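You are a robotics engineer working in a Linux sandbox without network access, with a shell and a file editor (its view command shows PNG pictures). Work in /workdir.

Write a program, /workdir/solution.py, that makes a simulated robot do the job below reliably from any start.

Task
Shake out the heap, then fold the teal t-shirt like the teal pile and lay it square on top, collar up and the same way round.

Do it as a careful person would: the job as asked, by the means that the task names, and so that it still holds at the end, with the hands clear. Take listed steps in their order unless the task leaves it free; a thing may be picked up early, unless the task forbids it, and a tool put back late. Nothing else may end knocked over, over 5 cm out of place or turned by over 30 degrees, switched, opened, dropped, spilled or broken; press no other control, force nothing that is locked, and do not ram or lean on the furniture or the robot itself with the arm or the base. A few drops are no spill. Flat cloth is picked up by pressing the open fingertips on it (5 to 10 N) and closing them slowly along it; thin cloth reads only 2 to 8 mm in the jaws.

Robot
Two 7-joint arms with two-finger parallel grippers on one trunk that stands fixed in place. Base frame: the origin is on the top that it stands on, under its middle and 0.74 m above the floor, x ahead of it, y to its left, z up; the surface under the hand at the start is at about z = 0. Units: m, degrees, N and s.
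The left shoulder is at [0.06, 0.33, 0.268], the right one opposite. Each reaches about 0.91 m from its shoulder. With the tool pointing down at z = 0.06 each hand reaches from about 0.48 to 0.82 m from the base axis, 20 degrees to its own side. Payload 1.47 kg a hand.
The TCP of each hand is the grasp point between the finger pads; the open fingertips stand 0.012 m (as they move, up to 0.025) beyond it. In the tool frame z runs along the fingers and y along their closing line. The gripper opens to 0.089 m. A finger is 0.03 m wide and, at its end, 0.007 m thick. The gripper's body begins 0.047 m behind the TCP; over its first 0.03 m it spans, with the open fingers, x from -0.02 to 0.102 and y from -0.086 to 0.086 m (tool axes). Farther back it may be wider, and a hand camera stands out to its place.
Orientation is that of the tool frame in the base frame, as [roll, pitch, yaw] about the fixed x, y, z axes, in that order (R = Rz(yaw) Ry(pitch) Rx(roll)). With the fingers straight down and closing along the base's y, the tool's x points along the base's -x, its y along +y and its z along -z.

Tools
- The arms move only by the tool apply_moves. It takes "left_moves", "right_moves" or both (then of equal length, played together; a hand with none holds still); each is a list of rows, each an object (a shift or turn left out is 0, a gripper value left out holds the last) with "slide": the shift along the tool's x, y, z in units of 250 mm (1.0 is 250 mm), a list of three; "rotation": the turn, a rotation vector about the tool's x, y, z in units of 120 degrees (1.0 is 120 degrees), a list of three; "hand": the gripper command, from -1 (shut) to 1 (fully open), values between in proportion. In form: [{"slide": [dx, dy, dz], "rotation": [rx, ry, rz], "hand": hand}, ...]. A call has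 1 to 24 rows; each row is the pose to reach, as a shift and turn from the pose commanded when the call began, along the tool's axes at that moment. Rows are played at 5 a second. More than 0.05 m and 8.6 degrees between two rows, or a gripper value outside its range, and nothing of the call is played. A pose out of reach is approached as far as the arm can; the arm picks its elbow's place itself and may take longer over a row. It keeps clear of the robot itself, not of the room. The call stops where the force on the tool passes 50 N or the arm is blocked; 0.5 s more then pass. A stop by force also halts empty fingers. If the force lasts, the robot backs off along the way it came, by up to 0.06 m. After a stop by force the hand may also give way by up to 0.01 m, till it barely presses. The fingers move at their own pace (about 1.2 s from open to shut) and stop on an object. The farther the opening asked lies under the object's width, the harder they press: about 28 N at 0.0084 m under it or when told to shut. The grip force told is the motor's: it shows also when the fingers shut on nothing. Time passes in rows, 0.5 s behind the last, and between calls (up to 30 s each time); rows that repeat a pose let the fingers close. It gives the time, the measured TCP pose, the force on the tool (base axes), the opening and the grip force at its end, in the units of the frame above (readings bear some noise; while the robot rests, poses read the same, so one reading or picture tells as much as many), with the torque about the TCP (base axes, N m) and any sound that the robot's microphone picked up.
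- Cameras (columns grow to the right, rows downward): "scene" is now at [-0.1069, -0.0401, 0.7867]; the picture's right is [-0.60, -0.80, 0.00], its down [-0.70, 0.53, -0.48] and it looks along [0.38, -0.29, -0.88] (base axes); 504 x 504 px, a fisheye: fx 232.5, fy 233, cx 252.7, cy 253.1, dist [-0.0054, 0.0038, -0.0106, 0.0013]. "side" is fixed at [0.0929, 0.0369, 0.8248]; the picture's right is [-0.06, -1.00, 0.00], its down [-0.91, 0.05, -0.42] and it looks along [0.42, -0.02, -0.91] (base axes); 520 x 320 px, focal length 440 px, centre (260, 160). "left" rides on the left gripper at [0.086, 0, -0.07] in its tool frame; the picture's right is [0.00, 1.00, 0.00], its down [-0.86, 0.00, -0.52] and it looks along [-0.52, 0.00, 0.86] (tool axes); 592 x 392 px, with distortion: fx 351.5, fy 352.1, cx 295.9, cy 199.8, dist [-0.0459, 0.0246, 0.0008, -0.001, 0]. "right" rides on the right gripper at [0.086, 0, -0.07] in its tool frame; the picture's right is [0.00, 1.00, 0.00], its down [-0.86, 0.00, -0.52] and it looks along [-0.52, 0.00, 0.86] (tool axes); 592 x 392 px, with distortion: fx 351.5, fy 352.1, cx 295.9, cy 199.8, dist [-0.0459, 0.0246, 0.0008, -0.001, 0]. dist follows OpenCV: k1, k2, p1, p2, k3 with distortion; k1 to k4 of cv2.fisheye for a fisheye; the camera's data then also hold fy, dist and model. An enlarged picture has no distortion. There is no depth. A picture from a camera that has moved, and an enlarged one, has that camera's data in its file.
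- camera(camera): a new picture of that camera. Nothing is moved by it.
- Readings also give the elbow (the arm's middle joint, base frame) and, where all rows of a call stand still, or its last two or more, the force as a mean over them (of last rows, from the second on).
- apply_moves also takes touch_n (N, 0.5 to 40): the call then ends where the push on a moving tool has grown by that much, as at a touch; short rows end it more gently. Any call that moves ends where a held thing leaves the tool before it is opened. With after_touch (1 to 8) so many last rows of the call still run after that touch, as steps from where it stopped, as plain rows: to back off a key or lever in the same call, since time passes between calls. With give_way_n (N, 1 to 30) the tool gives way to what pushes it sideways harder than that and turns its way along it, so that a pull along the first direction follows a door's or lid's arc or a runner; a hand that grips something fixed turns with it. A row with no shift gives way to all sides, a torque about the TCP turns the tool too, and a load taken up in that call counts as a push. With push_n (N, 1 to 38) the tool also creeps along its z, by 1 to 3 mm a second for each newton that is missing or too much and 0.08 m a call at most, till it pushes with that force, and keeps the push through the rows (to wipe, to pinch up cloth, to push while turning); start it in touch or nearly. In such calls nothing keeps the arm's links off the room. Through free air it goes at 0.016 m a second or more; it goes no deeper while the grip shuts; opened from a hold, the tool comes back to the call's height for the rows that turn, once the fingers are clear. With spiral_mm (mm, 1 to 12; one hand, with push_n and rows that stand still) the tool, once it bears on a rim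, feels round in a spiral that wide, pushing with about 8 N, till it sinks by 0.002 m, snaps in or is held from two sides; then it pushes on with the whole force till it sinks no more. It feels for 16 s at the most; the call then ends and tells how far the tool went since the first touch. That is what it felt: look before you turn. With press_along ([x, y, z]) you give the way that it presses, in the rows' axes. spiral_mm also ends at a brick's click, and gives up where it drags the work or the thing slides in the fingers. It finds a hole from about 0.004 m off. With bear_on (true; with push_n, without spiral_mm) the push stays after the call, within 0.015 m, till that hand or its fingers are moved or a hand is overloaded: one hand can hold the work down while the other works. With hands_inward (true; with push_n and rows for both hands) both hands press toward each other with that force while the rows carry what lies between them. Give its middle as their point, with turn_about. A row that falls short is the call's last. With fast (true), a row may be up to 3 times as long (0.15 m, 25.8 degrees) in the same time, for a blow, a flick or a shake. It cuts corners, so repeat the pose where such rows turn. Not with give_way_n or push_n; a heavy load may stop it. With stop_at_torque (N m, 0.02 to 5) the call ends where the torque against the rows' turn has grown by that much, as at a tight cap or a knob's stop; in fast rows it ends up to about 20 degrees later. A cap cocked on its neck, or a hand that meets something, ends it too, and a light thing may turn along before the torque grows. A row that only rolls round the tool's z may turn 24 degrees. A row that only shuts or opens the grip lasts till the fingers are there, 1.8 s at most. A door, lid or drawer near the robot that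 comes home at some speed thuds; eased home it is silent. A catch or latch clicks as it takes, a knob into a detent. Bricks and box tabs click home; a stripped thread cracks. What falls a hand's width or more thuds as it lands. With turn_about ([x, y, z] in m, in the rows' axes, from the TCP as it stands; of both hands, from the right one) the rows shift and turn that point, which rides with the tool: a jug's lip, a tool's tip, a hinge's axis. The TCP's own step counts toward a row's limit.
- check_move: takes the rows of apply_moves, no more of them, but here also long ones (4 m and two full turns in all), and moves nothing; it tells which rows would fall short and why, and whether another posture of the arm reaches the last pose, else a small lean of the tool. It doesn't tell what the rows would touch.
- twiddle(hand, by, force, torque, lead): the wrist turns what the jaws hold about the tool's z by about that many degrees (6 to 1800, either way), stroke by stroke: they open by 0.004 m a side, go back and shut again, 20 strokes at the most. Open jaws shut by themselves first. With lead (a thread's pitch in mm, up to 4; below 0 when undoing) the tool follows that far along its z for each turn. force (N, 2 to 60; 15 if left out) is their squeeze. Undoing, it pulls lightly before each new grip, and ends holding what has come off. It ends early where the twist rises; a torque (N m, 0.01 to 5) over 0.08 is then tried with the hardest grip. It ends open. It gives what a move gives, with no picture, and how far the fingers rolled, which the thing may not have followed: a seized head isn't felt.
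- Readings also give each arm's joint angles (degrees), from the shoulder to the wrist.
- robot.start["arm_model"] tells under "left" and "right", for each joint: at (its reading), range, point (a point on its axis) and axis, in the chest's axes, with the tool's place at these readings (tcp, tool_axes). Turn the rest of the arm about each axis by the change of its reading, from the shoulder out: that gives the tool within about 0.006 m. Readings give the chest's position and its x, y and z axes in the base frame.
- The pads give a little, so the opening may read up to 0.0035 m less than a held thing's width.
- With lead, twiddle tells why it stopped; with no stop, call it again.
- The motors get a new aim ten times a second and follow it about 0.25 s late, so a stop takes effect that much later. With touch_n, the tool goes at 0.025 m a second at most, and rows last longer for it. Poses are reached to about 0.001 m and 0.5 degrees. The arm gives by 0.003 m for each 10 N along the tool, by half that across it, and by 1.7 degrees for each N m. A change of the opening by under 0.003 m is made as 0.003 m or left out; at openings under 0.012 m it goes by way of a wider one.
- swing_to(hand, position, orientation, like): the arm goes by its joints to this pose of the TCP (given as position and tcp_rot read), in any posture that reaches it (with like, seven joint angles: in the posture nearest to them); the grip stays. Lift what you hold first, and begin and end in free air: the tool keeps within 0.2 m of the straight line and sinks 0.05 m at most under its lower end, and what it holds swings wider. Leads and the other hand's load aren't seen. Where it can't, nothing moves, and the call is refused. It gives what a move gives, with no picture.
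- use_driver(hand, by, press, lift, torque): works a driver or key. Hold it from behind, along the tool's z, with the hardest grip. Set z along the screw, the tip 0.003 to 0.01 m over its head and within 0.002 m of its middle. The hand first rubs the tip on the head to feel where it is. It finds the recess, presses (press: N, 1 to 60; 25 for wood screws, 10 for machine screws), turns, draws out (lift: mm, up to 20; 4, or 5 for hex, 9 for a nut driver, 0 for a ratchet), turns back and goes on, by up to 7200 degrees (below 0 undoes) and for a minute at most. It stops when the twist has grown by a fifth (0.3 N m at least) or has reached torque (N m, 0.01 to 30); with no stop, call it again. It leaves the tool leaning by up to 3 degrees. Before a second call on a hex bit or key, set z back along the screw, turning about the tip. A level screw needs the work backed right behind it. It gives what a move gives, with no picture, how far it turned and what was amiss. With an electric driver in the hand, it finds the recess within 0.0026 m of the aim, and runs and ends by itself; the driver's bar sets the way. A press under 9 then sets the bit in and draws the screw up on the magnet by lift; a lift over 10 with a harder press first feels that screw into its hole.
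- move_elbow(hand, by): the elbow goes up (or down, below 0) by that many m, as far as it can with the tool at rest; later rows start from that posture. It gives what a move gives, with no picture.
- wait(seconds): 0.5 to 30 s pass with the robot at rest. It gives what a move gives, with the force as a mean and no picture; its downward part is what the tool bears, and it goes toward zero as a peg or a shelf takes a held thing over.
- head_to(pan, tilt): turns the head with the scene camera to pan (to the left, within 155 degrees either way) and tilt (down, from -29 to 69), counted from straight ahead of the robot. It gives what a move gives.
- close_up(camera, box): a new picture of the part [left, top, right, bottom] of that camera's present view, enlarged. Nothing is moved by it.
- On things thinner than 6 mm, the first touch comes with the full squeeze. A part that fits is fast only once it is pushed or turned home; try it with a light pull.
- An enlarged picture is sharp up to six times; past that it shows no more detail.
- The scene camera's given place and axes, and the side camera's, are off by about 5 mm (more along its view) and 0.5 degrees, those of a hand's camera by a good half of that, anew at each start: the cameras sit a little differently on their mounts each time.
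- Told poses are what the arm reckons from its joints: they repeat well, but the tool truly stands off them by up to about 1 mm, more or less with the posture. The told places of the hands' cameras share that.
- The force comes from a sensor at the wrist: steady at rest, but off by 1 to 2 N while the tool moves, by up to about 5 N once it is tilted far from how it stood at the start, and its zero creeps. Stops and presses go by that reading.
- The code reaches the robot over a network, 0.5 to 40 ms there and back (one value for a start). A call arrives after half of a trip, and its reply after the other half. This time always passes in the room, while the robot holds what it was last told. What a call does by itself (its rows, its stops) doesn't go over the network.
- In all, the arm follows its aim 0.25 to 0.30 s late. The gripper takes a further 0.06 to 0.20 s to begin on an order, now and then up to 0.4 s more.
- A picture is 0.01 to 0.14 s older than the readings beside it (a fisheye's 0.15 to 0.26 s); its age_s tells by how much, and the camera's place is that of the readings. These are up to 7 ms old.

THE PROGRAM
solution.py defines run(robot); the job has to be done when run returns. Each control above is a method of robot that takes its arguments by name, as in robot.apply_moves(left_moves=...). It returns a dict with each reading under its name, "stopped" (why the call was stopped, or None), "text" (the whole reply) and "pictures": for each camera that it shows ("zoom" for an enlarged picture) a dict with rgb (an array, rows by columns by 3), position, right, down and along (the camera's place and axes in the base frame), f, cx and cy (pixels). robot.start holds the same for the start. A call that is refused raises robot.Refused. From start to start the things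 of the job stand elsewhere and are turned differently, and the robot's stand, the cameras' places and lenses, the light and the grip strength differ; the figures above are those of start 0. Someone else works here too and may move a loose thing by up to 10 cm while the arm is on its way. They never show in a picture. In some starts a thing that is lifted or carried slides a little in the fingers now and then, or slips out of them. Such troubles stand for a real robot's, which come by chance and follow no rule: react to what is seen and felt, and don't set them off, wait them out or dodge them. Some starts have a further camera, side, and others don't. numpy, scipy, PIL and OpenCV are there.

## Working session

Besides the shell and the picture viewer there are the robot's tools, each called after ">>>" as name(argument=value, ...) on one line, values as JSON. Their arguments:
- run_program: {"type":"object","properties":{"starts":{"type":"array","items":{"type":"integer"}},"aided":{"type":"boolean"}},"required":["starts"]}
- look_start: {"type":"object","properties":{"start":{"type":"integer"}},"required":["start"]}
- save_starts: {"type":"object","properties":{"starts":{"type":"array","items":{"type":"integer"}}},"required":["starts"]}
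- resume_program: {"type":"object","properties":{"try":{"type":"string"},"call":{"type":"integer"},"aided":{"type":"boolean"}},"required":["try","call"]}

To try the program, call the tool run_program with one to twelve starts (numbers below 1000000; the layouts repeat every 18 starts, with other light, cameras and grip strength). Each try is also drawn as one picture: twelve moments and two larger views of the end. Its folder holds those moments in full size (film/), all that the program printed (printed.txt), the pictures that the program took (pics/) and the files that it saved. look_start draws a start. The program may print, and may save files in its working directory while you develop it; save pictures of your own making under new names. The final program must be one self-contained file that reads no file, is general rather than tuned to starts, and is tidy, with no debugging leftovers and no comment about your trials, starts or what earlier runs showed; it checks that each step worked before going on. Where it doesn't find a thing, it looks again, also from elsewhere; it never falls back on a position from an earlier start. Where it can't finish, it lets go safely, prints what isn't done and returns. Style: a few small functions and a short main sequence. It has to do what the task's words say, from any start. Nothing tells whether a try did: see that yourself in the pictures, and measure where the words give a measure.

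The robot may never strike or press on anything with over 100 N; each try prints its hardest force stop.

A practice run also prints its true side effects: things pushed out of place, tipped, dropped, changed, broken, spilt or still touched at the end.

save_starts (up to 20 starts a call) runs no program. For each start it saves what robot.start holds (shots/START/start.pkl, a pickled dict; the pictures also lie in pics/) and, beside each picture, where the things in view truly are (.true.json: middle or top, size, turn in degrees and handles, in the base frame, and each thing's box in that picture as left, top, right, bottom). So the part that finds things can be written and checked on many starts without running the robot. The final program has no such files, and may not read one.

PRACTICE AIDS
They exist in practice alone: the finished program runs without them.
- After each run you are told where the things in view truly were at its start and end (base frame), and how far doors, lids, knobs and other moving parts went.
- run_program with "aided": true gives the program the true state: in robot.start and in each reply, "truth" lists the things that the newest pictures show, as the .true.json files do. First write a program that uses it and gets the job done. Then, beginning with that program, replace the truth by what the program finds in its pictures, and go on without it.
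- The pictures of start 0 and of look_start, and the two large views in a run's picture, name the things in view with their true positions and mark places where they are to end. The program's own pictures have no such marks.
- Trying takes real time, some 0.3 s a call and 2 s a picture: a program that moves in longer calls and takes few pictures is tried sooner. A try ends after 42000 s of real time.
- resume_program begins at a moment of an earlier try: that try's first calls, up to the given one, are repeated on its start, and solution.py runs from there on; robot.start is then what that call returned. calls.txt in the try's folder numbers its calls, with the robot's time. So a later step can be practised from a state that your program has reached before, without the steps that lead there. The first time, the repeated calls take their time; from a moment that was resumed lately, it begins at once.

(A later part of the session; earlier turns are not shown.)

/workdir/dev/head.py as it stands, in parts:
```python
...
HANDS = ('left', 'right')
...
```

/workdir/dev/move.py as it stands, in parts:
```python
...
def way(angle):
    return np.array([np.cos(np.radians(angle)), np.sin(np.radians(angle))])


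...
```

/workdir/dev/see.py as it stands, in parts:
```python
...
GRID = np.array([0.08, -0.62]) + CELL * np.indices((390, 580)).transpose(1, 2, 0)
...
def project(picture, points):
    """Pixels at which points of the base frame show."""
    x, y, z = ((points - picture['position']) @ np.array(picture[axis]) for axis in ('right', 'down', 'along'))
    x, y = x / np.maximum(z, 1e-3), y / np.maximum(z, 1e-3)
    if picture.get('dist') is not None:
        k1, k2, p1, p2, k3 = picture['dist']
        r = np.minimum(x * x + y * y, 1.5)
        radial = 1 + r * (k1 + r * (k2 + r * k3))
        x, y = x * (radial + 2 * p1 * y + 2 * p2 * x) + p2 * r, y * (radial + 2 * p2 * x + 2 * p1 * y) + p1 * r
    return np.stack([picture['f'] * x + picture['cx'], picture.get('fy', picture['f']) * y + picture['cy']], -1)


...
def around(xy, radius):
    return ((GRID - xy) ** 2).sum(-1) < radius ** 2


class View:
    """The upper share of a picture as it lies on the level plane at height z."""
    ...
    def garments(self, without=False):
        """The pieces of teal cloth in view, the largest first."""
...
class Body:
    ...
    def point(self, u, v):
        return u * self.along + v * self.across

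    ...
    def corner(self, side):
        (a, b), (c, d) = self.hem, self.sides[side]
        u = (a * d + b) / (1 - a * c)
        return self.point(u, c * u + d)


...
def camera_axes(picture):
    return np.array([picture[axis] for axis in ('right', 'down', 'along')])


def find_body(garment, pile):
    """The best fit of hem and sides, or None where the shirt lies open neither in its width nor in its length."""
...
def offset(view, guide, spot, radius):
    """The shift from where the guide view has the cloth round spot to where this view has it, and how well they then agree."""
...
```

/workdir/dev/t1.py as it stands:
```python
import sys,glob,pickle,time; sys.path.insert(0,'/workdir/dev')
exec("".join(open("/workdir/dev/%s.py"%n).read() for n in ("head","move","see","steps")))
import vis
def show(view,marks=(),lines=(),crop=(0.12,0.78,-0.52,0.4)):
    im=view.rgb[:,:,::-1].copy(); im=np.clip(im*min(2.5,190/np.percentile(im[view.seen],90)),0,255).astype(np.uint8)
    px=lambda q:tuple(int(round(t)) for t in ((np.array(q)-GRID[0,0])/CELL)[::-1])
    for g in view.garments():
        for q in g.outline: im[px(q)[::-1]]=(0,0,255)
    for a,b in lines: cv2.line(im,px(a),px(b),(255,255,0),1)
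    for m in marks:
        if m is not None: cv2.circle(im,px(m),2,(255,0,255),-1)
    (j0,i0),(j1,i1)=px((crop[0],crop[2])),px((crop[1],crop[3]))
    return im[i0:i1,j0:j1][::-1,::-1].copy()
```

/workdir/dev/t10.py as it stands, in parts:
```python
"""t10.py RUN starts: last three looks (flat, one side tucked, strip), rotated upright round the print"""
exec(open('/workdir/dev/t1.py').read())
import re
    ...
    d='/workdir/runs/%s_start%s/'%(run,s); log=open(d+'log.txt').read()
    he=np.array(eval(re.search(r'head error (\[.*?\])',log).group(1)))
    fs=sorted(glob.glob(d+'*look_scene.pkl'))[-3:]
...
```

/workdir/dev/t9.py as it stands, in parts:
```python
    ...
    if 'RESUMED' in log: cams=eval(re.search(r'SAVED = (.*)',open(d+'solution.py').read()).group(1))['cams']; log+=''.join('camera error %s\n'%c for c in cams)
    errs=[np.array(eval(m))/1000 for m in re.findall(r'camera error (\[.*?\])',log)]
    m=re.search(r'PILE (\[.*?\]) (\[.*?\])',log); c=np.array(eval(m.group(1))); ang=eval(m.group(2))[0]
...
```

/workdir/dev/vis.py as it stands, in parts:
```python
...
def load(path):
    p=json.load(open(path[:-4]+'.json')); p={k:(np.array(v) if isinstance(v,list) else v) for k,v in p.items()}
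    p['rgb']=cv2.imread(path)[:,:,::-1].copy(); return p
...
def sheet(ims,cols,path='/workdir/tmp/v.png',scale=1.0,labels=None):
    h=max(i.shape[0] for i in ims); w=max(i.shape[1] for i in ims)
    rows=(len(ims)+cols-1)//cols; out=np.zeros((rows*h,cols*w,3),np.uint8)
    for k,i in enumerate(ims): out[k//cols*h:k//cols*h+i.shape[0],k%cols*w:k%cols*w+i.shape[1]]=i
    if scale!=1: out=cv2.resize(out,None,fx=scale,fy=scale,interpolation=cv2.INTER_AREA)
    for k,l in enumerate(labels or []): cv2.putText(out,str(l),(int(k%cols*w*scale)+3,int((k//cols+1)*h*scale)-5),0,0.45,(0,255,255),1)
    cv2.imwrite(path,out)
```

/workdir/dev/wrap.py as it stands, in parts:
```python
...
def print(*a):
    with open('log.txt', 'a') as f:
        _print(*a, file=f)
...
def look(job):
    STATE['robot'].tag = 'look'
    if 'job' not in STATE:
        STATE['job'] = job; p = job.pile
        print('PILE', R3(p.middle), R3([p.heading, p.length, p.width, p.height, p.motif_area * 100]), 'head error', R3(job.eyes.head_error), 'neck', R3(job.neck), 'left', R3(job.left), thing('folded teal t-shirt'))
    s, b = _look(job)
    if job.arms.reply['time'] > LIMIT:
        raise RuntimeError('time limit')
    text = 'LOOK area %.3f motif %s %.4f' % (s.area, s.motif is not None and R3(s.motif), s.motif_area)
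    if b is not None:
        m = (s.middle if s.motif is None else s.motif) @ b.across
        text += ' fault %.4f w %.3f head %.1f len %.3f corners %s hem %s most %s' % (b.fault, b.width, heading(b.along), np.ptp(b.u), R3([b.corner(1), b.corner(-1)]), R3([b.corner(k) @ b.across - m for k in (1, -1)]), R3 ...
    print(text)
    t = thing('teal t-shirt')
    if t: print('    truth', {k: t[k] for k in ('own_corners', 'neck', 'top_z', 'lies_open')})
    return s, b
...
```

View /workdir/tmp/a.png

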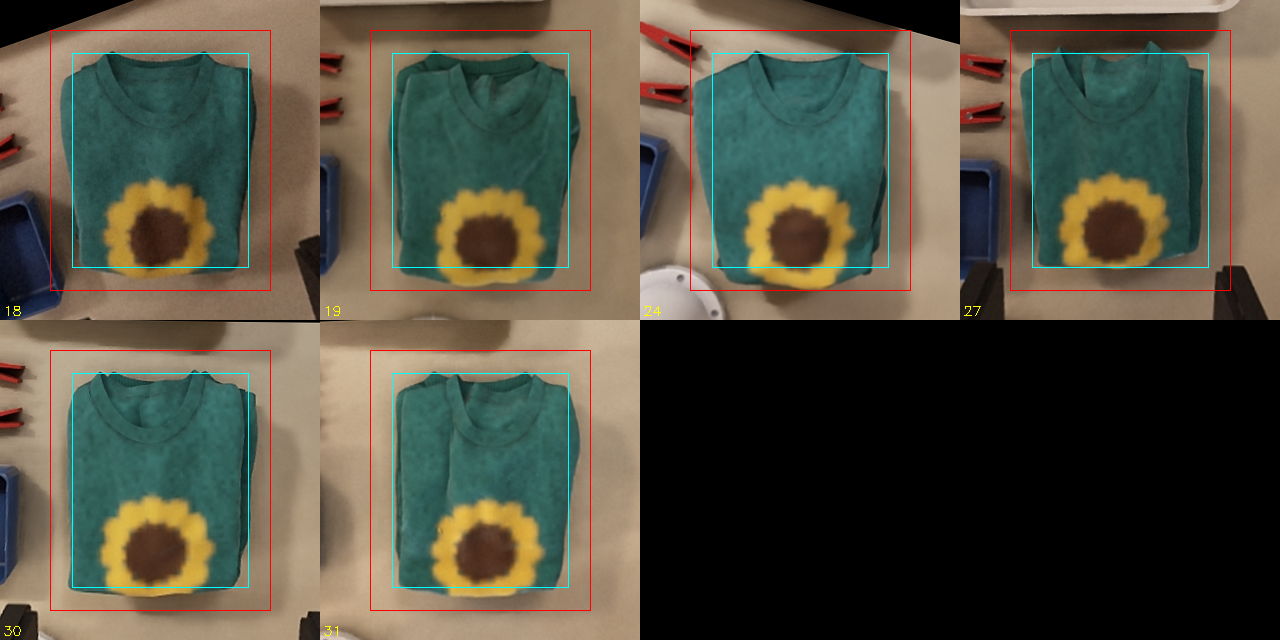

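View /workdir/tmp/v.png

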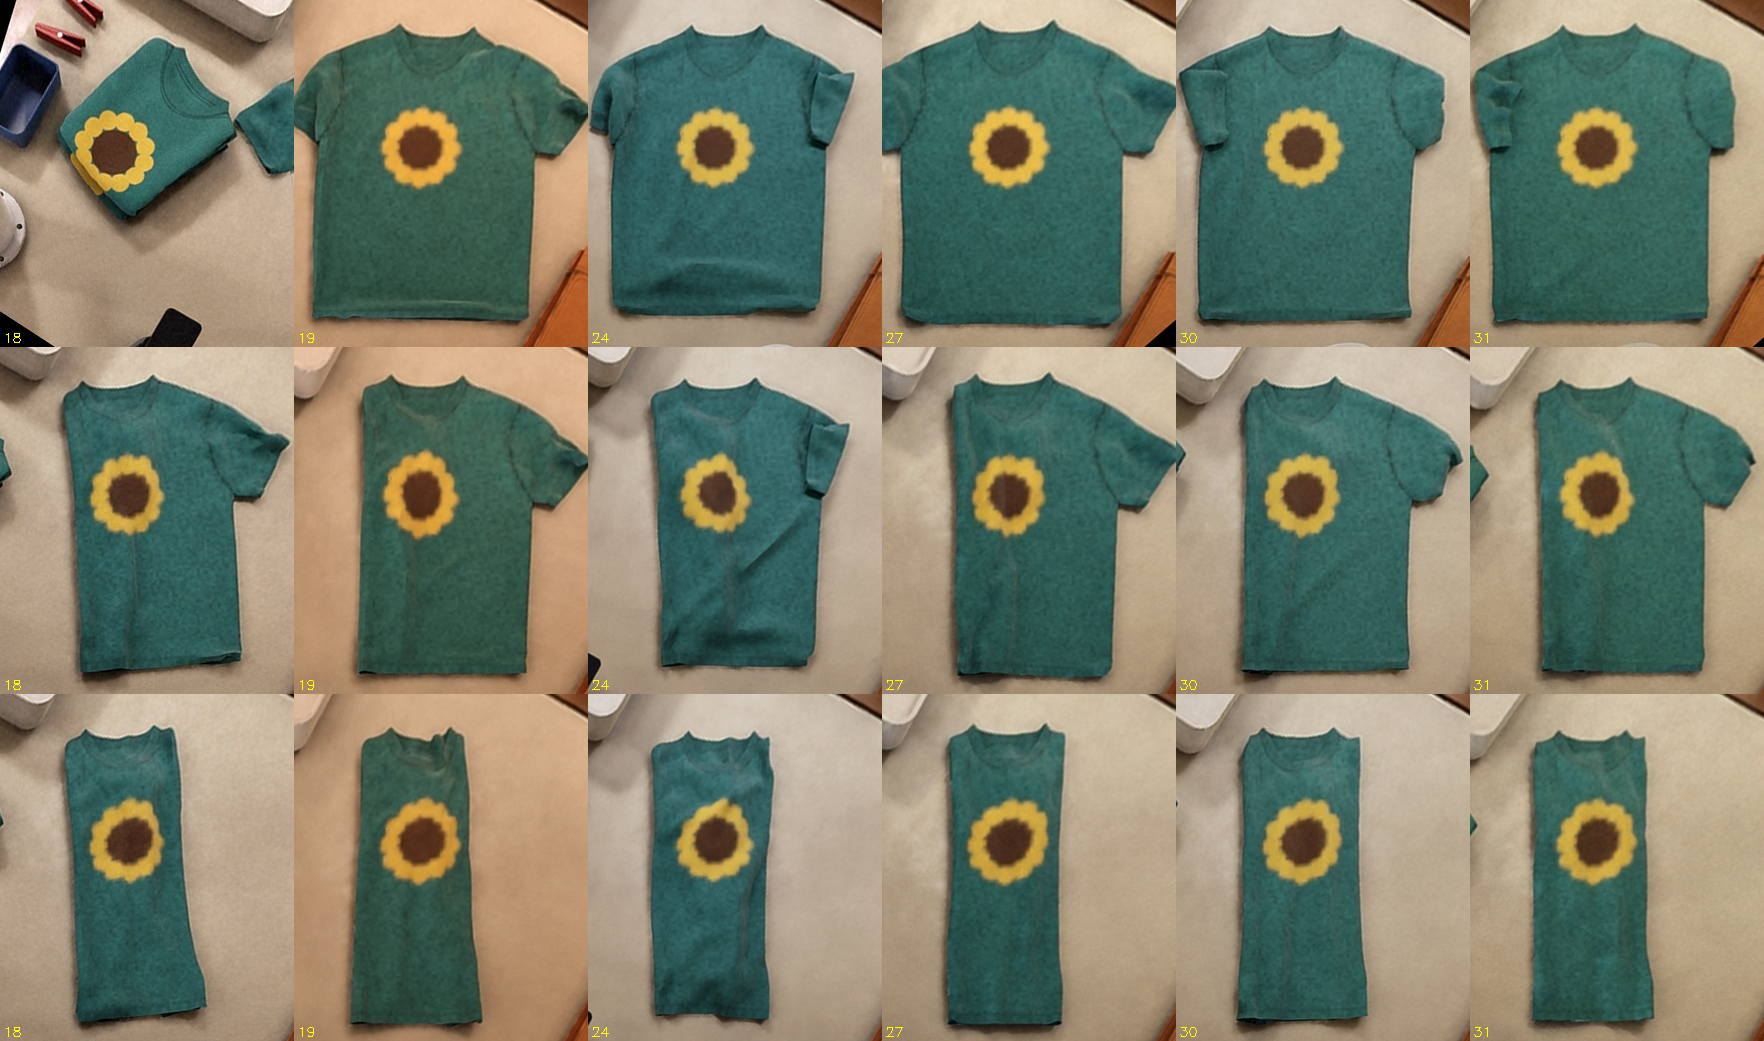

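```bash
cd /workdir && cat > dev/t11.py <<'E'
"""t11.py dirs...: hang picture, side view and oblique end view"""
import sys,glob,pickle,cv2,numpy as np; sys.path.insert(0,'/workdir/dev'); import vis
rows=[[],[]]; labels=[]
N=lambda im:np.clip(im*min(2.5,190/np.percentile(im,90)),0,255).astype(np.uint8)
for d in sys.argv[1:]:
    L=lambda g:pickle.load(open(sorted(glob.glob('/workdir/runs/%s/*%s.pkl'%(d,g)))[-1],'rb'))[0]['rgb'][:,:,::-1]
    rows[0].append(N(cv2.resize(L('end_scene')[70:450,70:450],(440,440))))
    rows[1].append(N(cv2.copyMakeBorder(L('peek_right')[40:340,100:540][::-1,::-1].copy(),0,140,0,0,0)))
    labels.append(d)
n=len(labels); k=3 if n>4 else n
out=[]
for i in range(0,n,k):
    r=np.vstack([np.hstack(rows[0][i:i+k]),np.hstack(rows[1][i:i+k])[:260]])
    for j,l in enumerate(labels[i:i+k]): cv2.putText(r,l,(440*j+5,15),0,0.5,(0,255,255))
    out.append(cv2.copyMakeBorder(r,0,0,0,440*k-r.shape[1],0))
cv2.imwrite('/workdir/tmp/v.png',np.vstack(out))
E
python dev/t11.py 017_start18 017_start19 017_start24 017_start27 017_start30 017_start31; grep -h -A1 "^LOOK" runs/017_start{19,24,27,30,31}/log.txt | grep truth | cut -c1-220
```

```text
    truth {'own_corners': [[0.445, -0.046, 0.001], [0.436, 0.026, 0.001], [0.539, 0.082, 0.001], [0.364, -0.022, 0.001]], 'neck': [0.463, 0.117, 0.005], 'top_z': 0.111, 'lies_open': 0.21}
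    truth {'own_corners': [[0.635, 0.06, 0.002], [0.316, 0.057, 0.01], [0.296, -0.214, 0.005], [0.606, -0.234, 0.005]], 'neck': [0.453, -0.092, 0.002], 'top_z': 0.05, 'lies_open': 0.59}
    truth {'own_corners': [[0.18, -0.071, 0.006], [0.335, -0.347, 0.005], [0.641, -0.265, 0.008], [0.435, 0.096, 0.001]], 'neck': [0.63, -0.021, 0.002], 'top_z': 0.027, 'lies_open': 0.94}
    truth {'own_corners': [[0.204, -0.118, 0.002], [0.297, -0.284, 0.012], [0.609, -0.2, 0.008], [0.503, 0.018, 0.001]], 'neck': [0.595, 0.054, 0.002], 'top_z': 0.022, 'lies_open': 0.76}
    truth {'own_corners': [[0.21, -0.12, 0.002], [0.26, -0.213, 0.002], [0.537, -0.042, 0.006], [0.505, 0.01, 0.001]], 'neck': [0.602, 0.037, 0.002], 'top_z': 0.032, 'lies_open': 0.49}
    truth {'own_corners': [[0.395, -0.096, 0.001], [0.386, -0.024, 0.001], [0.489, 0.032, 0.001], [0.314, -0.072, 0.001]], 'neck': [0.413, 0.067, 0.005], 'top_z': 0.111, 'lies_open': 0.21}
    truth {'own_corners': [[0.582, -0.003, 0.002], [0.298, -0.012, 0.002], [0.235, -0.197, 0.002], [0.618, -0.269, 0.005]], 'neck': [0.425, -0.145, 0.002], 'top_z': 0.051, 'lies_open': 0.55}
    truth {'own_corners': [[0.15, -0.115, 0.002], [0.282, -0.361, 0.001], [0.584, -0.205, 0.018], [0.386, 0.054, 0.001]], 'neck': [0.581, -0.046, 0.002], 'top_z': 0.027, 'lies_open': 0.91}
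    truth {'own_corners': [[0.182, -0.162, 0.003], [0.241, -0.292, 0.002], [0.549, -0.138, 0.018], [0.47, -0.025, 0.001]], 'neck': [0.544, 0.021, 0.002], 'top_z': 0.031, 'lies_open': 0.69}
    truth {'own_corners': [[0.193, -0.16, 0.002], [0.206, -0.211, 0.002], [0.498, -0.06, 0.004], [0.469, -0.028, 0.001]], 'neck': [0.554, 0.007, 0.002], 'top_z': 0.037, 'lies_open': 0.5}
    truth {'own_corners': [[0.445, -0.146, 0.001], [0.436, -0.074, 0.001], [0.539, -0.018, 0.001], [0.364, -0.122, 0.001]], 'neck': [0.463, 0.017, 0.005], 'top_z': 0.111, 'lies_open': 0.21}
    truth {'own_corners': [[0.617, -0.066, 0.002], [0.311, -0.052, 0.003], [0.246, -0.264, 0.001], [0.609, -0.338, 0.005]], 'neck': [0.429, -0.193, 0.002], 'top_z': 0.044, 'lies_open': 0.6}
    truth {'own_corners': [[0.186, -0.176, 0.011], [0.338, -0.448, 0.003], [0.668, -0.35, 0.012], [0.459, -0.006, 0.001]], 'neck': [0.629, -0.107, 0.002], 'top_z': 0.023, 'lies_open': 0.97}
    truth {'own_corners': [[0.22, -0.242, 0.002], [0.293, -0.375, 0.003], [0.626, -0.289, 0.011], [0.532, -0.088, 0.001]], 'neck': [0.591, -0.039, 0.002], 'top_z': 0.022, 'lies_open': 0.72}
    truth {'own_corners': [[0.22, -0.24, 0.002], [0.253, -0.291, 0.002], [0.548, -0.125, 0.008], [0.536, -0.098, 0.001]], 'neck': [0.597, -0.05, 0.002], 'top_z': 0.033, 'lies_open': 0.48}
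    truth {'own_corners': [[0.455, 0.006, 0.001], [0.464, -0.066, 0.001], [0.361, -0.123, 0.001], [0.536, -0.018, 0.001]], 'neck': [0.437, -0.157, 0.005], 'top_z': 0.111, 'lies_open': 0.2}
    truth {'own_corners': [[0.336, -0.058, 0.003], [0.376, -0.375, 0.007], [0.618, -0.396, 0.013], [0.625, -0.013, 0.013]], 'neck': [0.534, -0.19, 0.002], 'top_z': 0.042, 'lies_open': 0.68}
    truth {'own_corners': [[0.18, -0.161, 0.005], [0.338, -0.434, 0.007], [0.625, -0.287, 0.001], [0.506, -0.001, 0.014]], 'neck': [0.625, -0.085, 0.002], 'top_z': 0.027, 'lies_open': 0.94}
    truth {'own_corners': [[0.194, -0.192, 0.003], [0.302, -0.364, 0.011], [0.614, -0.264, 0.003], [0.515, -0.083, 0.001]], 'neck': [0.588, -0.013, 0.002], 'top_z': 0.023, 'lies_open': 0.75}
    truth {'own_corners': [[0.195, -0.193, 0.002], [0.253, -0.281, 0.002], [0.547, -0.1, 0.002], [0.516, -0.085, 0.001]], 'neck': [0.592, -0.022, 0.002], 'top_z': 0.031, 'lies_open': 0.52}
    truth {'own_corners': [[0.455, 0.006, 0.001], [0.464, -0.066, 0.001], [0.361, -0.123, 0.001], [0.536, -0.018, 0.001]], 'neck': [0.437, -0.157, 0.005], 'top_z': 0.111, 'lies_open': 0.2}
    truth {'own_corners': [[0.34, -0.064, 0.002], [0.377, -0.383, 0.007], [0.603, -0.395, 0.009], [0.601, -0.026, 0.001]], 'neck': [0.527, -0.208, 0.002], 'top_z': 0.046, 'lies_open': 0.65}
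    truth {'own_corners': [[0.179, -0.166, 0.002], [0.34, -0.44, 0.005], [0.613, -0.276, 0.001], [0.492, -0.019, 0.022]], 'neck': [0.63, -0.091, 0.002], 'top_z': 0.024, 'lies_open': 0.94}
    truth {'own_corners': [[0.213, -0.221, 0.002], [0.301, -0.37, 0.005], [0.604, -0.265, 0.001], [0.479, -0.06, 0.004]], 'neck': [0.59, -0.021, 0.002], 'top_z': 0.024, 'lies_open': 0.73}
    truth {'own_corners': [[0.216, -0.22, 0.002], [0.272, -0.292, 0.002], [0.543, -0.104, 0.001], [0.478, -0.064, 0.007]], 'neck': [0.596, -0.037, 0.002], 'top_z': 0.033, 'lies_open': 0.49}
```

View /workdir/tmp/v.png

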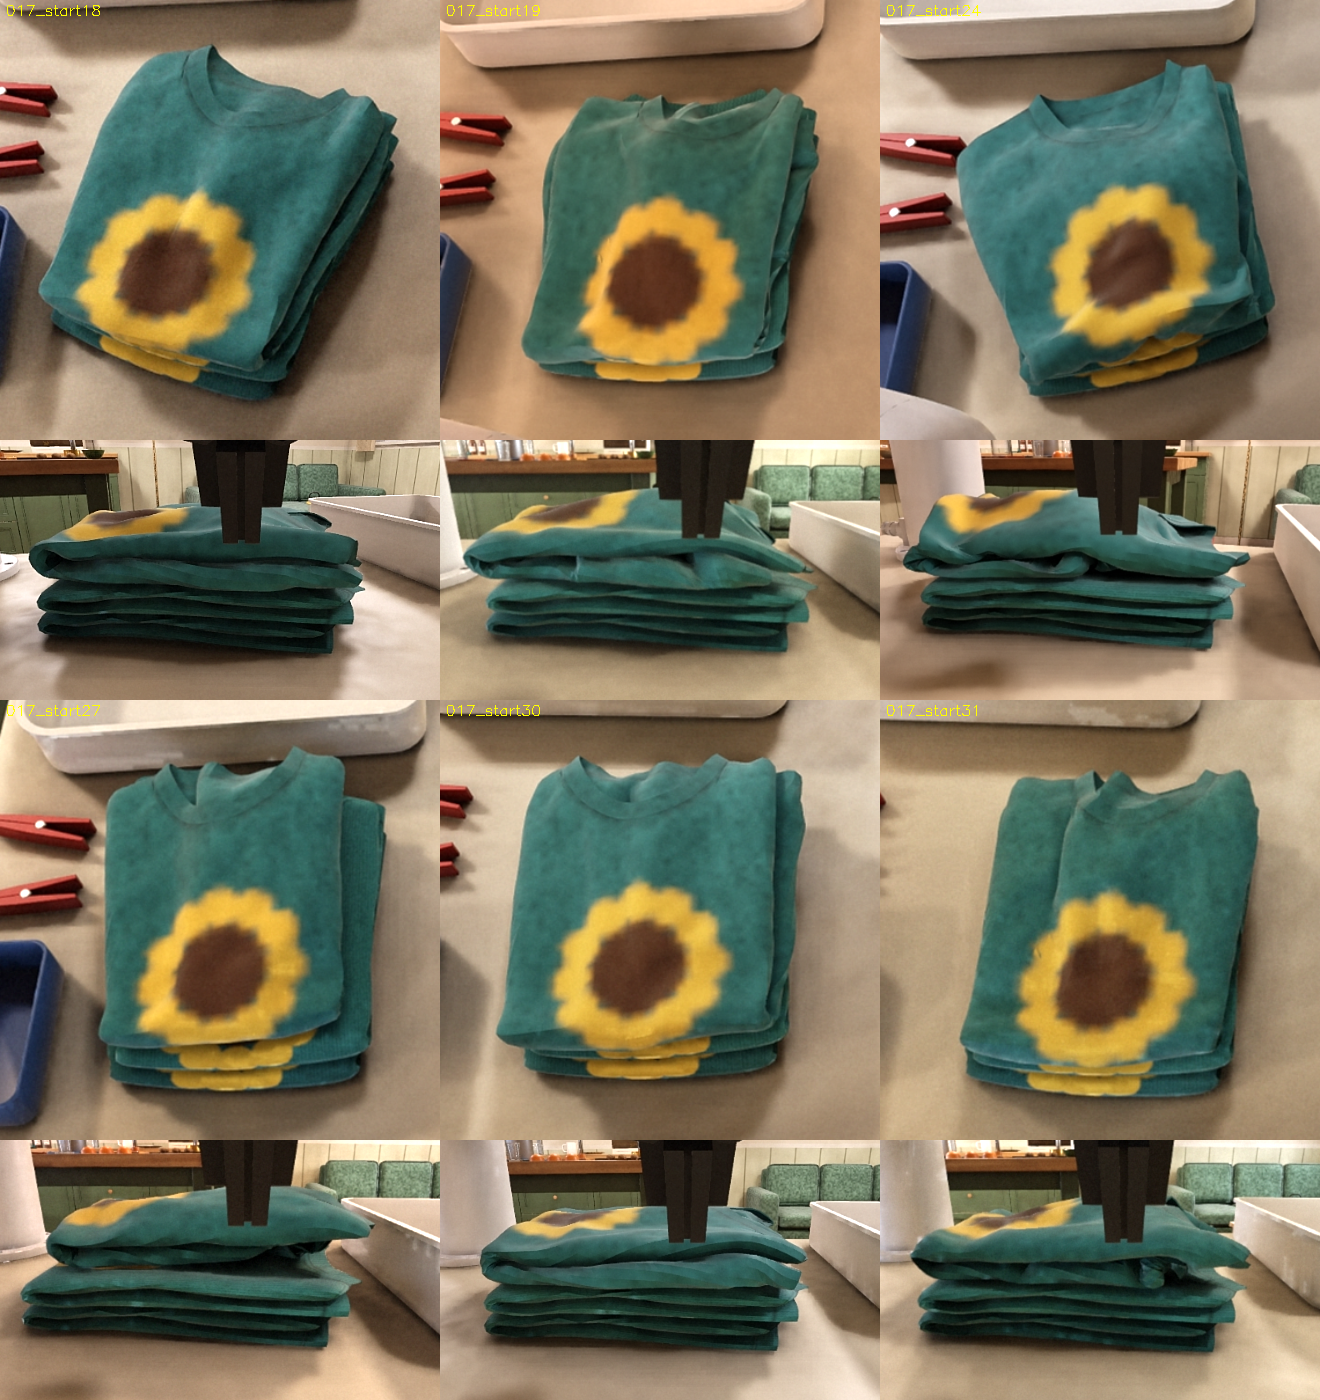

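```bash
cd /workdir && cat > dev/t12.py <<'E'
"""where the tuck pinches landed, against the true neck; offsets by radius"""
exec(open('/workdir/dev/t1.py').read())
import re
for d in sum([sorted(glob.glob('/workdir/runs/%s_start*/'%r)) for r in sys.argv[1:]],[]):
    log=open(d+'log.txt').read()
    he=np.array(eval(re.search(r'head error (\[.*?\])',log).group(1)))
    errs=[np.array(eval(m))/1000 for m in re.findall(r'camera error (\[.*?\])',log)]
    fs=sorted(glob.glob(d+'s*.pkl'))
    out=d[-12:]
    for i,f in enumerate(fs):
        if not f.endswith('tuck_left.pkl'): continue
        p,t,r=pickle.load(open(fs[i-1],'rb')); p=dict(p,position=p['position']+he)
        S=[x for x in t if x['name']=='teal t-shirt'][0]; neck=np.array(S['neck'][:2]); oc=np.array(S['own_corners'])[:,:2]
        guide=View(p)
        n=int(re.search(r's(\d+)_',f.split('/')[-1]).group(1))
        part=log[log.index('\n #%d '%(n-1)):]
        spots=[np.array(eval(m)) for m in re.findall(r'spot (\[.*?\])',part)[:2]]
        ang=30; ac=way(ang+90)
        out+=' |'
        for k,h in enumerate(HANDS):
            q=pickle.load(open(fs[i+k],'rb'))[0]; q=dict(q,position=q['position']+errs[k]@camera_axes(q))
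            v=View(q,share=0.57)
            ref=neck if k==0 else oc[1]
            res=[offset(v,guide,spots[k],R)[0] for R in (0.08,0.13,0.2)]
            out+=' %s raw %4.0f ->'%(h[0],1000*(spots[k]-ref)@ac)+''.join(' %4.0f'%(1000*(spots[k]+s-ref)@ac) for s in res)
            if k==0: out+=' u%4.0f'%(1000*(spots[k]+res[1]-ref)@way(ang))
    print(out)
E
python dev/t12.py 015 017; grep -A22 "== stack$" runs/017_start31/log.txt | cut -c1-200 | tail -14
```

```text
/015_start0/ | l raw   90 ->   89   91   97 u -21 r raw  224 ->  235  231  230 | l raw  -86 ->  -76  -75  -76 u -28 r raw   51 ->   59   59   63
015_start11/ | l raw   82 ->   86   86   87 u -27 r raw  233 ->  239  243  244 | l raw  -96 ->  -86  -85  -85 u -29 r raw   64 ->   72   71   75
015_start16/ | l raw   75 ->   81   81   82 u -28 r raw  221 ->  233  231  231 | l raw  -97 ->  -83  -80  -83 u -27 r raw   61 ->   68   67   67
015_start17/ | l raw   80 ->   85   87   88 u -28 r raw  225 ->  236  233  231 | l raw -101 ->  -72  -82  -83 u -30 r raw   67 ->   77   77   78
/015_start7/ | l raw   91 ->   87   87   89 u -27 r raw  234 ->  238  236  235 | l raw  -88 ->  -84  -79  -82 u -27 r raw   72 ->   74   74   74
/015_start8/ | l raw   88 ->   84   86   89 u -32 r raw  221 ->  219  222  223 | l raw  -91 ->  -84  -85  -82 u -27 r raw   75 ->   71   78   80
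017_start18/ | l raw   77 ->   82   79   86 u -29 r raw  231 ->  240  239  238 | l raw -103 ->  -86  -85  -88 u -23 r raw   60 ->   66   66   69
017_start19/ | l raw   88 ->   94   96   98 u -24 r raw  232 ->  244  243  243 | l raw  -88 ->  -64  -68  -69 u -26 r raw   51 ->   64   64   64
017_start24/ | l raw  101 ->   96  100  103 u -28 r raw  224 ->  224  223  222 | l raw  -81 ->  -71  -78  -74 u -33 r raw   48 ->   46   46   47
017_start27/ | l raw   78 ->   90   88   95 u -28 r raw  222 ->  239  231  231 | l raw -103 ->  -81  -77  -76 u -29 r raw   52 ->   68   69   70
017_start30/ | l raw   77 ->   81   85   83 u -27 r raw  243 ->  248  249  249 | l raw  -97 ->  -92  -88  -85 u -28 r raw   62 ->   66   66   69
017_start31/ | l raw   81 ->   86   87   91 u -27 r raw  232 ->  240  238  238 | l raw  -99 ->  -84  -79  -86 u -29 r raw   64 ->   74   74   76
 #82 apply push_n t=131.7 real=2273 | [0.369, -0.062, 0.15] w=0.0500 F=[0, 0, 0] [31, 11, 22, 117, -5, 52, 176] | [0.437, -0.174, 0.03] w=0.0067 F=[0, 0, 8] [1, 12, 20, 142, -8, 27, 88] 
 #83 apply t=132.8 real=2334 | [0.369, -0.062, 0.15] w=0.0500 F=[0, 0, 0] [31, 11, 22, 117, -5, 52, 176] | [0.438, -0.183, 0.032] w=0.0067 F=[1, -2, 5] [-16, 16, 29, 137, 21, 38, 55] 
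 #84 apply fast t=133.9 real=2378 | [0.386, -0.092, 0.069] w=0.0500 F=[0, 0, 0] [46, 24, 6, 113, -4, 43, 176] | [0.438, -0.183, 0.032] w=0.0067 F=[1, 0, 5] [-16, 16, 29, 137, 21, 38, 54] 
 #85 apply t=135.0 real=2422 | [0.388, -0.093, 0.038] w=0.0500 F=[0, 0, 0] [50, 28, 3, 113, -2, 39, 174] | [0.438, -0.183, 0.032] w=0.0067 F=[1, 0, 5] [-16, 16, 29, 137, 21, 38, 54] 
 #86 apply push_n t=137.9 real=2570 | [0.387, -0.094, 0.03] w=0.0078 F=[-1, 0, 7] [50, 29, 2, 113, -2, 38, 174] | [0.438, -0.183, 0.032] w=0.0067 F=[1, 0, 5] [-16, 16, 29, 137, 21, 38, 54] 
 #87 apply t=141.1 real=2719 | [0.384, -0.088, 0.315] w=0.0070 F=[0, 0, -1] [51, 1, 1, 104, 2, 64, 171] | [0.438, -0.18, 0.318] w=0.0067 F=[0, 0, -1] [-12, -13, 24, 114, 16, 82, 69] 
 #88 apply t=144.0 real=2867 | [0.44, 0.191, 0.294] w=0.0070 F=[0, 0, -1] [40, -18, -22, 124, 4, 70, 104] | [0.434, 0.088, 0.295] w=0.0067 F=[0, 0, 0] [6, 12, 44, 97, -2, 65, 142] 
 #90 apply t=147.0 real=3034 | [0.227, 0.201, 0.087] w=0.0070 F=[0, 0, 0] [40, -39, -12, 175, 1, 48, 116] | [0.222, 0.098, 0.086] w=0.0067 F=[1, 0, 0] [8, 10, 58, 142, 13, 22, 146] 
 #91 apply t=147.9 real=3088 | [0.228, 0.202, 0.126] w=0.0403 F=[0, 0, 0] [38, -46, -10, 171, 2, 59, 118] | [0.223, 0.099, 0.126] w=0.0396 F=[0, 0, -1] [3, 0, 63, 139, 26, 31, 138] 
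 #92 apply t=149.0 real=3112 | [0.252, 0.21, 0.128] w=0.0403 F=[0, 0, 0] [34, -52, -14, 175, -1, 52, 113] | [0.245, 0.087, 0.127] w=0.0396 F=[0, 0, 0] [2, 0, 62, 138, 8, 32, 151] 
 #93 apply t=150.3 real=3118 | [0.252, 0.212, 0.127] w=0.0000 F=[0, 0, 0] [34, -52, -14, 175, -1, 52, 113] | [0.246, 0.087, 0.127] w=0.0000 F=[0, 0, -1] [2, 0, 62, 138, 8, 32, 151] 
 #94 apply t=152.3 real=3169 | [0.219, 0.212, 0.122] w=0.0000 F=[0, 0, 0] [37, -53, -11, 175, 0, 60, 117] | [0.213, 0.089, 0.123] w=0.0000 F=[0, 0, 0] [-41, 7, 108, 143, 8, 27, 152] 
 #95 apply fast t=153.2 real=3178 | [0.27, 0.229, 0.223] w=0.0000 F=[0, 0, 0] [34, -57, -15, 160, -3, 71, 113] | [0.261, 0.066, 0.222] w=0.0000 F=[0, 0, 0] [-62, 19, 127, 132, -15, 50, 167] 
 #96 apply fast t=154.8 real=3186 | [0.269, 0.229, 0.223] w=0.0000 F=[0, 0, 0] [34, -57, -15, 161, -3, 71, 113] | [0.316, -0.024, 0.115] w=0.0000 F=[0, -1, 0] [-67, 37, 92, 163, -35, 1, 147] 
```

```bash
cd /workdir && cat > dev/t13.py <<'E'
"""neck finding, head + hover shift or hover direct, against the true neck"""
exec(open('/workdir/dev/t1.py').read())
import re
def peaks(points, guess, along, across):
    u,v=(points-guess)@along,(points-guess)@across
    out=[]
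    for s in (1,-1):
        w=(abs(s*v-0.05)<0.025)&(abs(u)<0.04)
        w&=u>u[w].max()-0.004
        out.append(points[w].mean(0))
    return out
class PL: width=0.176; length=0.214
ims=[]
for d in sum([sorted(glob.glob('/workdir/runs/%s_start*/'%r)) for r in sys.argv[1:]],[]):
    log=open(d+'log.txt').read()
    he=np.array(eval(re.search(r'head error (\[.*?\])',log).group(1)))
    errs=[np.array(eval(m))/1000 for m in re.findall(r'camera error (\[.*?\])',log)]
    fs=sorted(glob.glob(d+'s*.pkl'))
    out=d[-12:]
    for i,f in enumerate(fs):
        if not f.endswith('tuck_left.pkl'): continue
        p,t,r=pickle.load(open(fs[i-1],'rb')); p=dict(p,position=p['position']+he)
        S=[x for x in t if x['name']=='teal t-shirt'][0]; neck=np.array(S['neck'][:2])
        guide=View(p); pm=np.array(eval(re.search(r'PILE (\[.*?\])',log).group(1)))
        g=guide.garments(around(pm+(0.01,0),0.15))[0]; b=find_body(g,PL)
        guess=b.point(b.u.max(),g.motif@b.across)
        pk=peaks(g.outline,guess,b.along,b.across); m=sum(pk)/2
        q=pickle.load(open(f,'rb'))[0]; q=dict(q,position=q['position']+errs[0]@camera_axes(q))
        v=View(q,share=0.57)
        ac,al=way(120),way(30)
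        sh=[offset(v,guide,m-0.03*al,R)[0] for R in (0.09,0.13)]
        pk2=peaks(GRID[v.teal&v.seen],m,b.along,b.across); m2=sum(pk2)/2
        out+=' | guess %3.0f head %3.0f'%(1000*(guess-neck)@ac,1000*(m-neck)@ac)+''.join(' %3.0f'%(1000*(m+s-neck)@ac) for s in sh)+' sep %3.0f; hover %3.0f u %3.0f sep %3.0f'%(1000*np.linalg.norm(pk[0]-pk[1]),1000*(m2-neck)@ac,1000*(m2-neck)@al,1000*np.linalg.norm(pk2[0]-pk2[1]))
        ims.append(show(v,pk2+[neck],crop=(neck[0]-0.14,neck[0]+0.08,neck[1]-0.15,neck[1]+0.15)))
    print(out)
vis.sheet([cv2.resize(i,(240,176)) for i in ims],6)
E
python dev/t13.py 014 015 017
```

```text
/014_start0/
/014_start1/ | guess   1 head  -8   1   1 sep 108; hover   1 u   9 sep 106 | guess -10 head  -7  -2   8 sep 106; hover  -1 u  13 sep 104
014_start12/ | guess  -7 head  -7  -2  -1 sep 104; hover  -0 u  12 sep 106 | guess -12 head  -6   1  10 sep 104; hover  -2 u  12 sep 106
/014_start3/ | guess  -1 head  -9  -0   2 sep 105; hover  -1 u  11 sep 105 | guess -12 head  -8  -3   5 sep 102; hover  -3 u  12 sep 104
/014_start6/ | guess   5 head   0  -1   1 sep 102; hover  -0 u  10 sep 104 | guess  -1 head  -1  -0  11 sep 106; hover  -0 u   8 sep 104
/014_start8/
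/015_start0/ | guess   3 head  -5   2   0 sep 105; hover  -0 u  10 sep 101 | guess   3 head  -3   1   8 sep 107; hover  -0 u  12 sep 105
015_start11/ | guess  -3 head  -7  -1   2 sep 103; hover  -1 u   9 sep 102 | guess  -7 head  -5   1   7 sep 103; hover  -2 u  10 sep 101
015_start16/ | guess  -1 head  -6  -0   1 sep 103; hover   1 u  14 sep 104 | guess  -6 head  -5   3   8 sep 105; hover  -1 u  12 sep 104
015_start17/ | guess  -2 head  -6   2   2 sep 105; hover   2 u  12 sep 105 | guess -14 head  -7  -1  10 sep 103; hover  -2 u  12 sep 102
/015_start7/ | guess  12 head  -1   2   2 sep 109; hover   0 u  11 sep 107 | guess  -0 head  -0   1   6 sep 105; hover  -1 u  13 sep 105
/015_start8/ | guess  12 head  -0   1  -2 sep 104; hover  -0 u  10 sep 102 | guess  -2 head   0   2   9 sep 104; hover  -0 u  13 sep 103
017_start18/ | guess  -6 head  -8  -1  -0 sep 105; hover  -1 u  15 sep 103 | guess -12 head  -8  -0   7 sep 104; hover  -1 u  13 sep 104
017_start19/ | guess   1 head -13  -1  -0 sep 110; hover  -1 u   8 sep 103 | guess   0 head -11  -1   8 sep 107; hover  -1 u  11 sep 106
017_start24/ | guess  13 head  -0  -3  -2 sep 104; hover  -0 u   7 sep  98 | guess   7 head   1   0  11 sep 105; hover   1 u   8 sep 102
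017_start27/ | guess  -8 head -20   4   1 sep 110; hover  -0 u   9 sep 104 | guess -22 head -18   8  11 sep 109; hover  -0 u   9 sep 101
017_start30/ | guess -11 head  -8  -1  -1 sep 101; hover   1 u  12 sep 105 | guess  -8 head  -7  -2   3 sep 104; hover  -1 u  12 sep 104
017_start31/ | guess  -3 head  -7   0   2 sep 107; hover   1 u  11 sep 105 | guess -11 head  -9  -1   2 sep  97; hover  -2 u  12 sep  99
```

View /workdir/tmp/v.png

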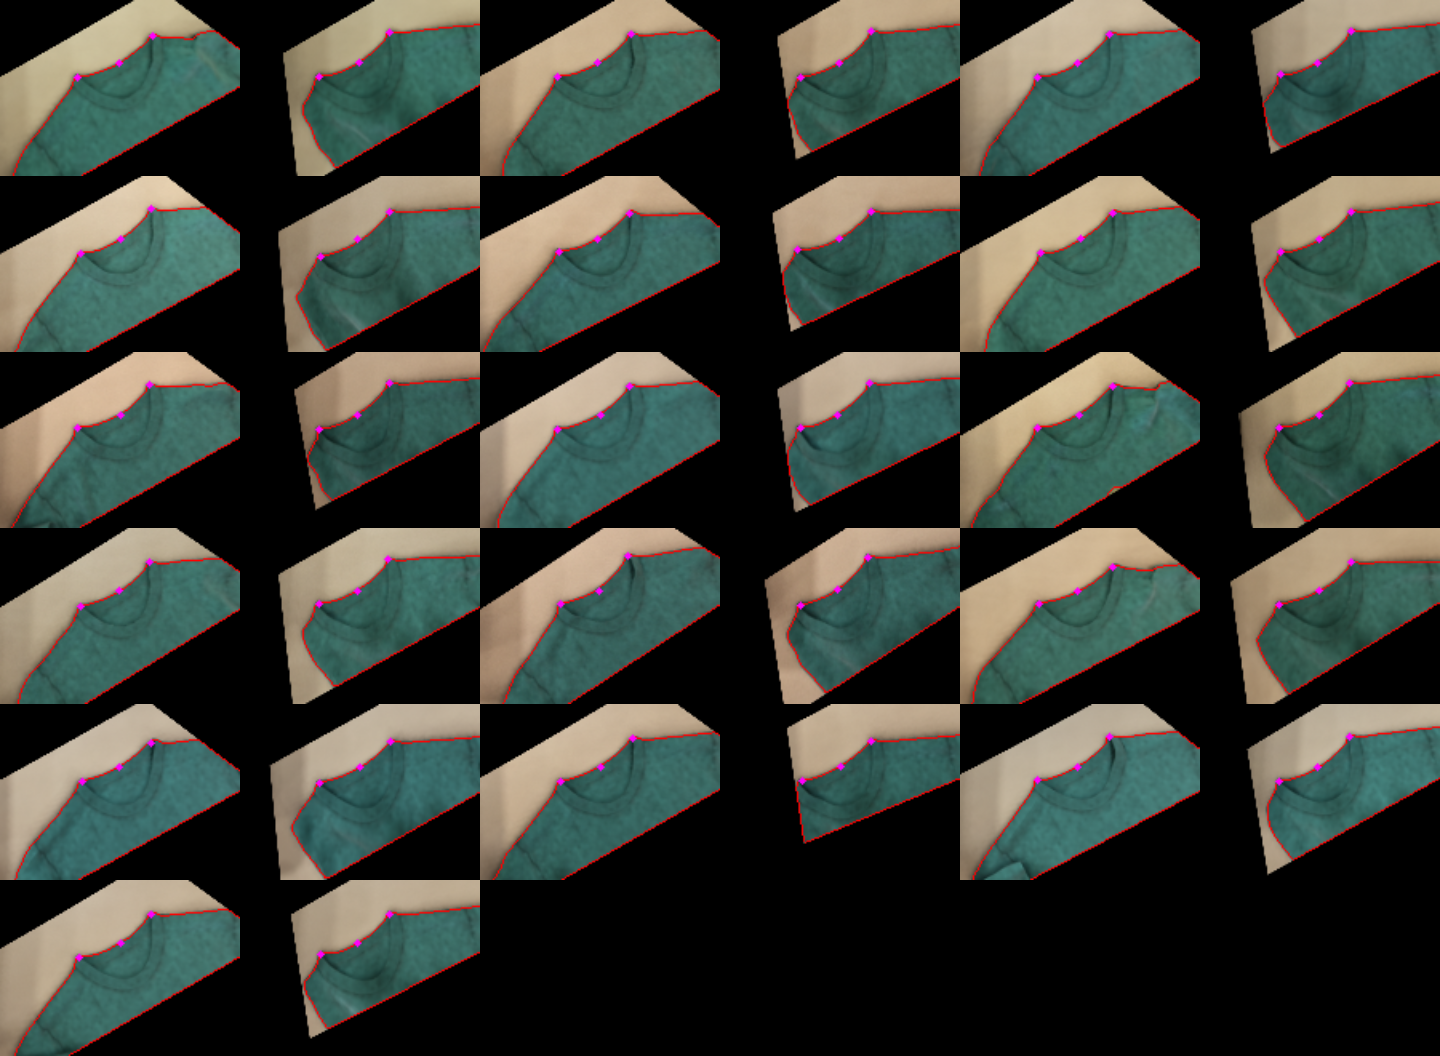

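```bash
cd /workdir && python - <<'E'
s=open('dev/t13.py').read()
a=s.index("        sh=[offset"); b=s.index("    print(out)")
s=s[:a]+'''        side=1 if b.width>0.28 else -1
        sh=[offset(v,guide,pk[side<0],R) for R in (0.04,0.05,0.06,0.08)]
        out+=' | v'+''.join(' %3.0f'%(1000*(m+s[0]-neck)@ac) for s in sh)+' u'+''.join(' %3.0f'%(1000*(m+s[0]-neck)@al) for s in sh)+' %.2f'%sh[1][1]
        q=pickle.load(open(fs[i+1],'rb'))[0]; q=dict(q,position=q['position']+errs[1]@camera_axes(q))
        v=View(q,share=0.57); c=b.corner(side); oc=np.array(S['own_corners'])[int(side<0),:2]
        sh=[offset(v,guide,c,R) for R in (0.05,0.08,0.13)]
        out+=' hem'+''.join(' %3.0f'%(1000*(c+s[0]-oc)@ac) for s in sh)+' %.2f'%sh[0][1]
'''+"    print(out)\n"
open('dev/t14.py','w').write(s)
E
python dev/t14.py 014 015 017
```

```text
/014_start0/
/014_start1/ | v  -1  -2  -4  -4 u   9   9  10  10 0.97 hem   2   2   2 0.96 | v  -1  -1  -1  -1 u  12  12  12  12 0.98 hem   1   1   1 0.98
014_start12/ | v  -2  -2  -2  -3 u  11  11  11  11 0.98 hem   0   0   0 0.97 | v  -1  -1  -1   0 u  11  11  11  11 0.97 hem  -1  -1  -1 0.97
/014_start3/ | v  -2  -2  -2  -2 u  12  12  11  11 0.98 hem  -3  -3  -3 0.97 | v  -3  -3  -1  -1 u  10   9   9   9 0.97 hem   2   2   2 0.97
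/014_start6/ | v  -1  -1  -1  -1 u   9   9   9   9 0.99 hem   1   1   1 0.97 | v   1   3   6   8 u   9   8   8   7 0.96 hem   2   1   1 0.97
/014_start8/
/015_start0/ | v  -6  -8  -8  -9 u  12  13  13  13 0.96 hem  -1  -3  -4 0.96 | v   3   3   5   7 u  11  11  11  11 0.97 hem  -3  -4  -5 0.96
015_start11/ | v  -1  -2  -2  -2 u  10  10  10  10 0.98 hem   2   2   2 0.96 | v   1   2   2   4 u   8   8   8   8 0.97 hem   7   7   6 0.97
015_start16/ | v  -0  -0  -0  -0 u  13  13  13  13 0.99 hem   1  -1  -3 0.94 | v   3   4   4   7 u   9   9   9   9 0.96 hem  -4  -4  -4 0.97
015_start17/ | v  -1  -1  -1  -1 u  11  11  11  11 0.99 hem  -6  -6  -5 0.94 | v   0   1   4   6 u  10   9   9   9 0.95 hem  -2  -2  -2 0.98
/015_start7/ | v  -2  -2  -2  -3 u  13  13  13  13 0.98 hem  -0  -0  -0 0.96 | v  -1   1   1   1 u  12  12  12  12 0.98 hem   0   0   0 0.97
/015_start8/ | v  -2  -3  -7  -9 u  10  10  11  11 0.96 hem   7   6   5 0.95 | v  -0  -0   1   1 u  13  13  12  12 0.98 hem  -4  -4  -3 0.97
017_start18/ | v  -1  -1  -3  -4 u  14  14  14  15 0.98 hem   9   9   8 0.96 | v   4   5   9  11 u  11  10  10  10 0.94 hem  -9 -10 -10 0.97
017_start19/ | v  -7  -7  -9 -11 u  11  11  11  11 0.97 hem   1   0   0 0.98 | v   1   1   1   4 u  11  11  11  11 0.96 hem   0  -1  -1 0.97
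017_start24/ | v  -7  -7  -7  -8 u  10  10  10  11 0.97 hem  14  14  13 0.97 | v   5   7   8  13 u   8   8   9   8 0.95 hem -20 -20 -20 0.97
017_start27/ | v  -6  -7  -7 -10 u  12  13  13  13 0.96 hem  -2  -5  -5 0.92 | v   4   6   6   8 u   8   9   9  11 0.97 hem  -6  -6  -6 0.99
017_start30/ | v   1   0   0  -1 u  11  10  10  11 0.97 hem   2   2   3 0.97 | v  -1  -2  -2  -2 u  11  11  11  11 0.98 hem   1   1   0 0.97
017_start31/ | v  -2  -2  -2  -2 u  12  12  12  12 0.98 hem  -7  -7  -8 0.97 | v  -1  -1  -1   2 u  10  10  10   9 0.96 hem  -1  -1  -1 0.97
```

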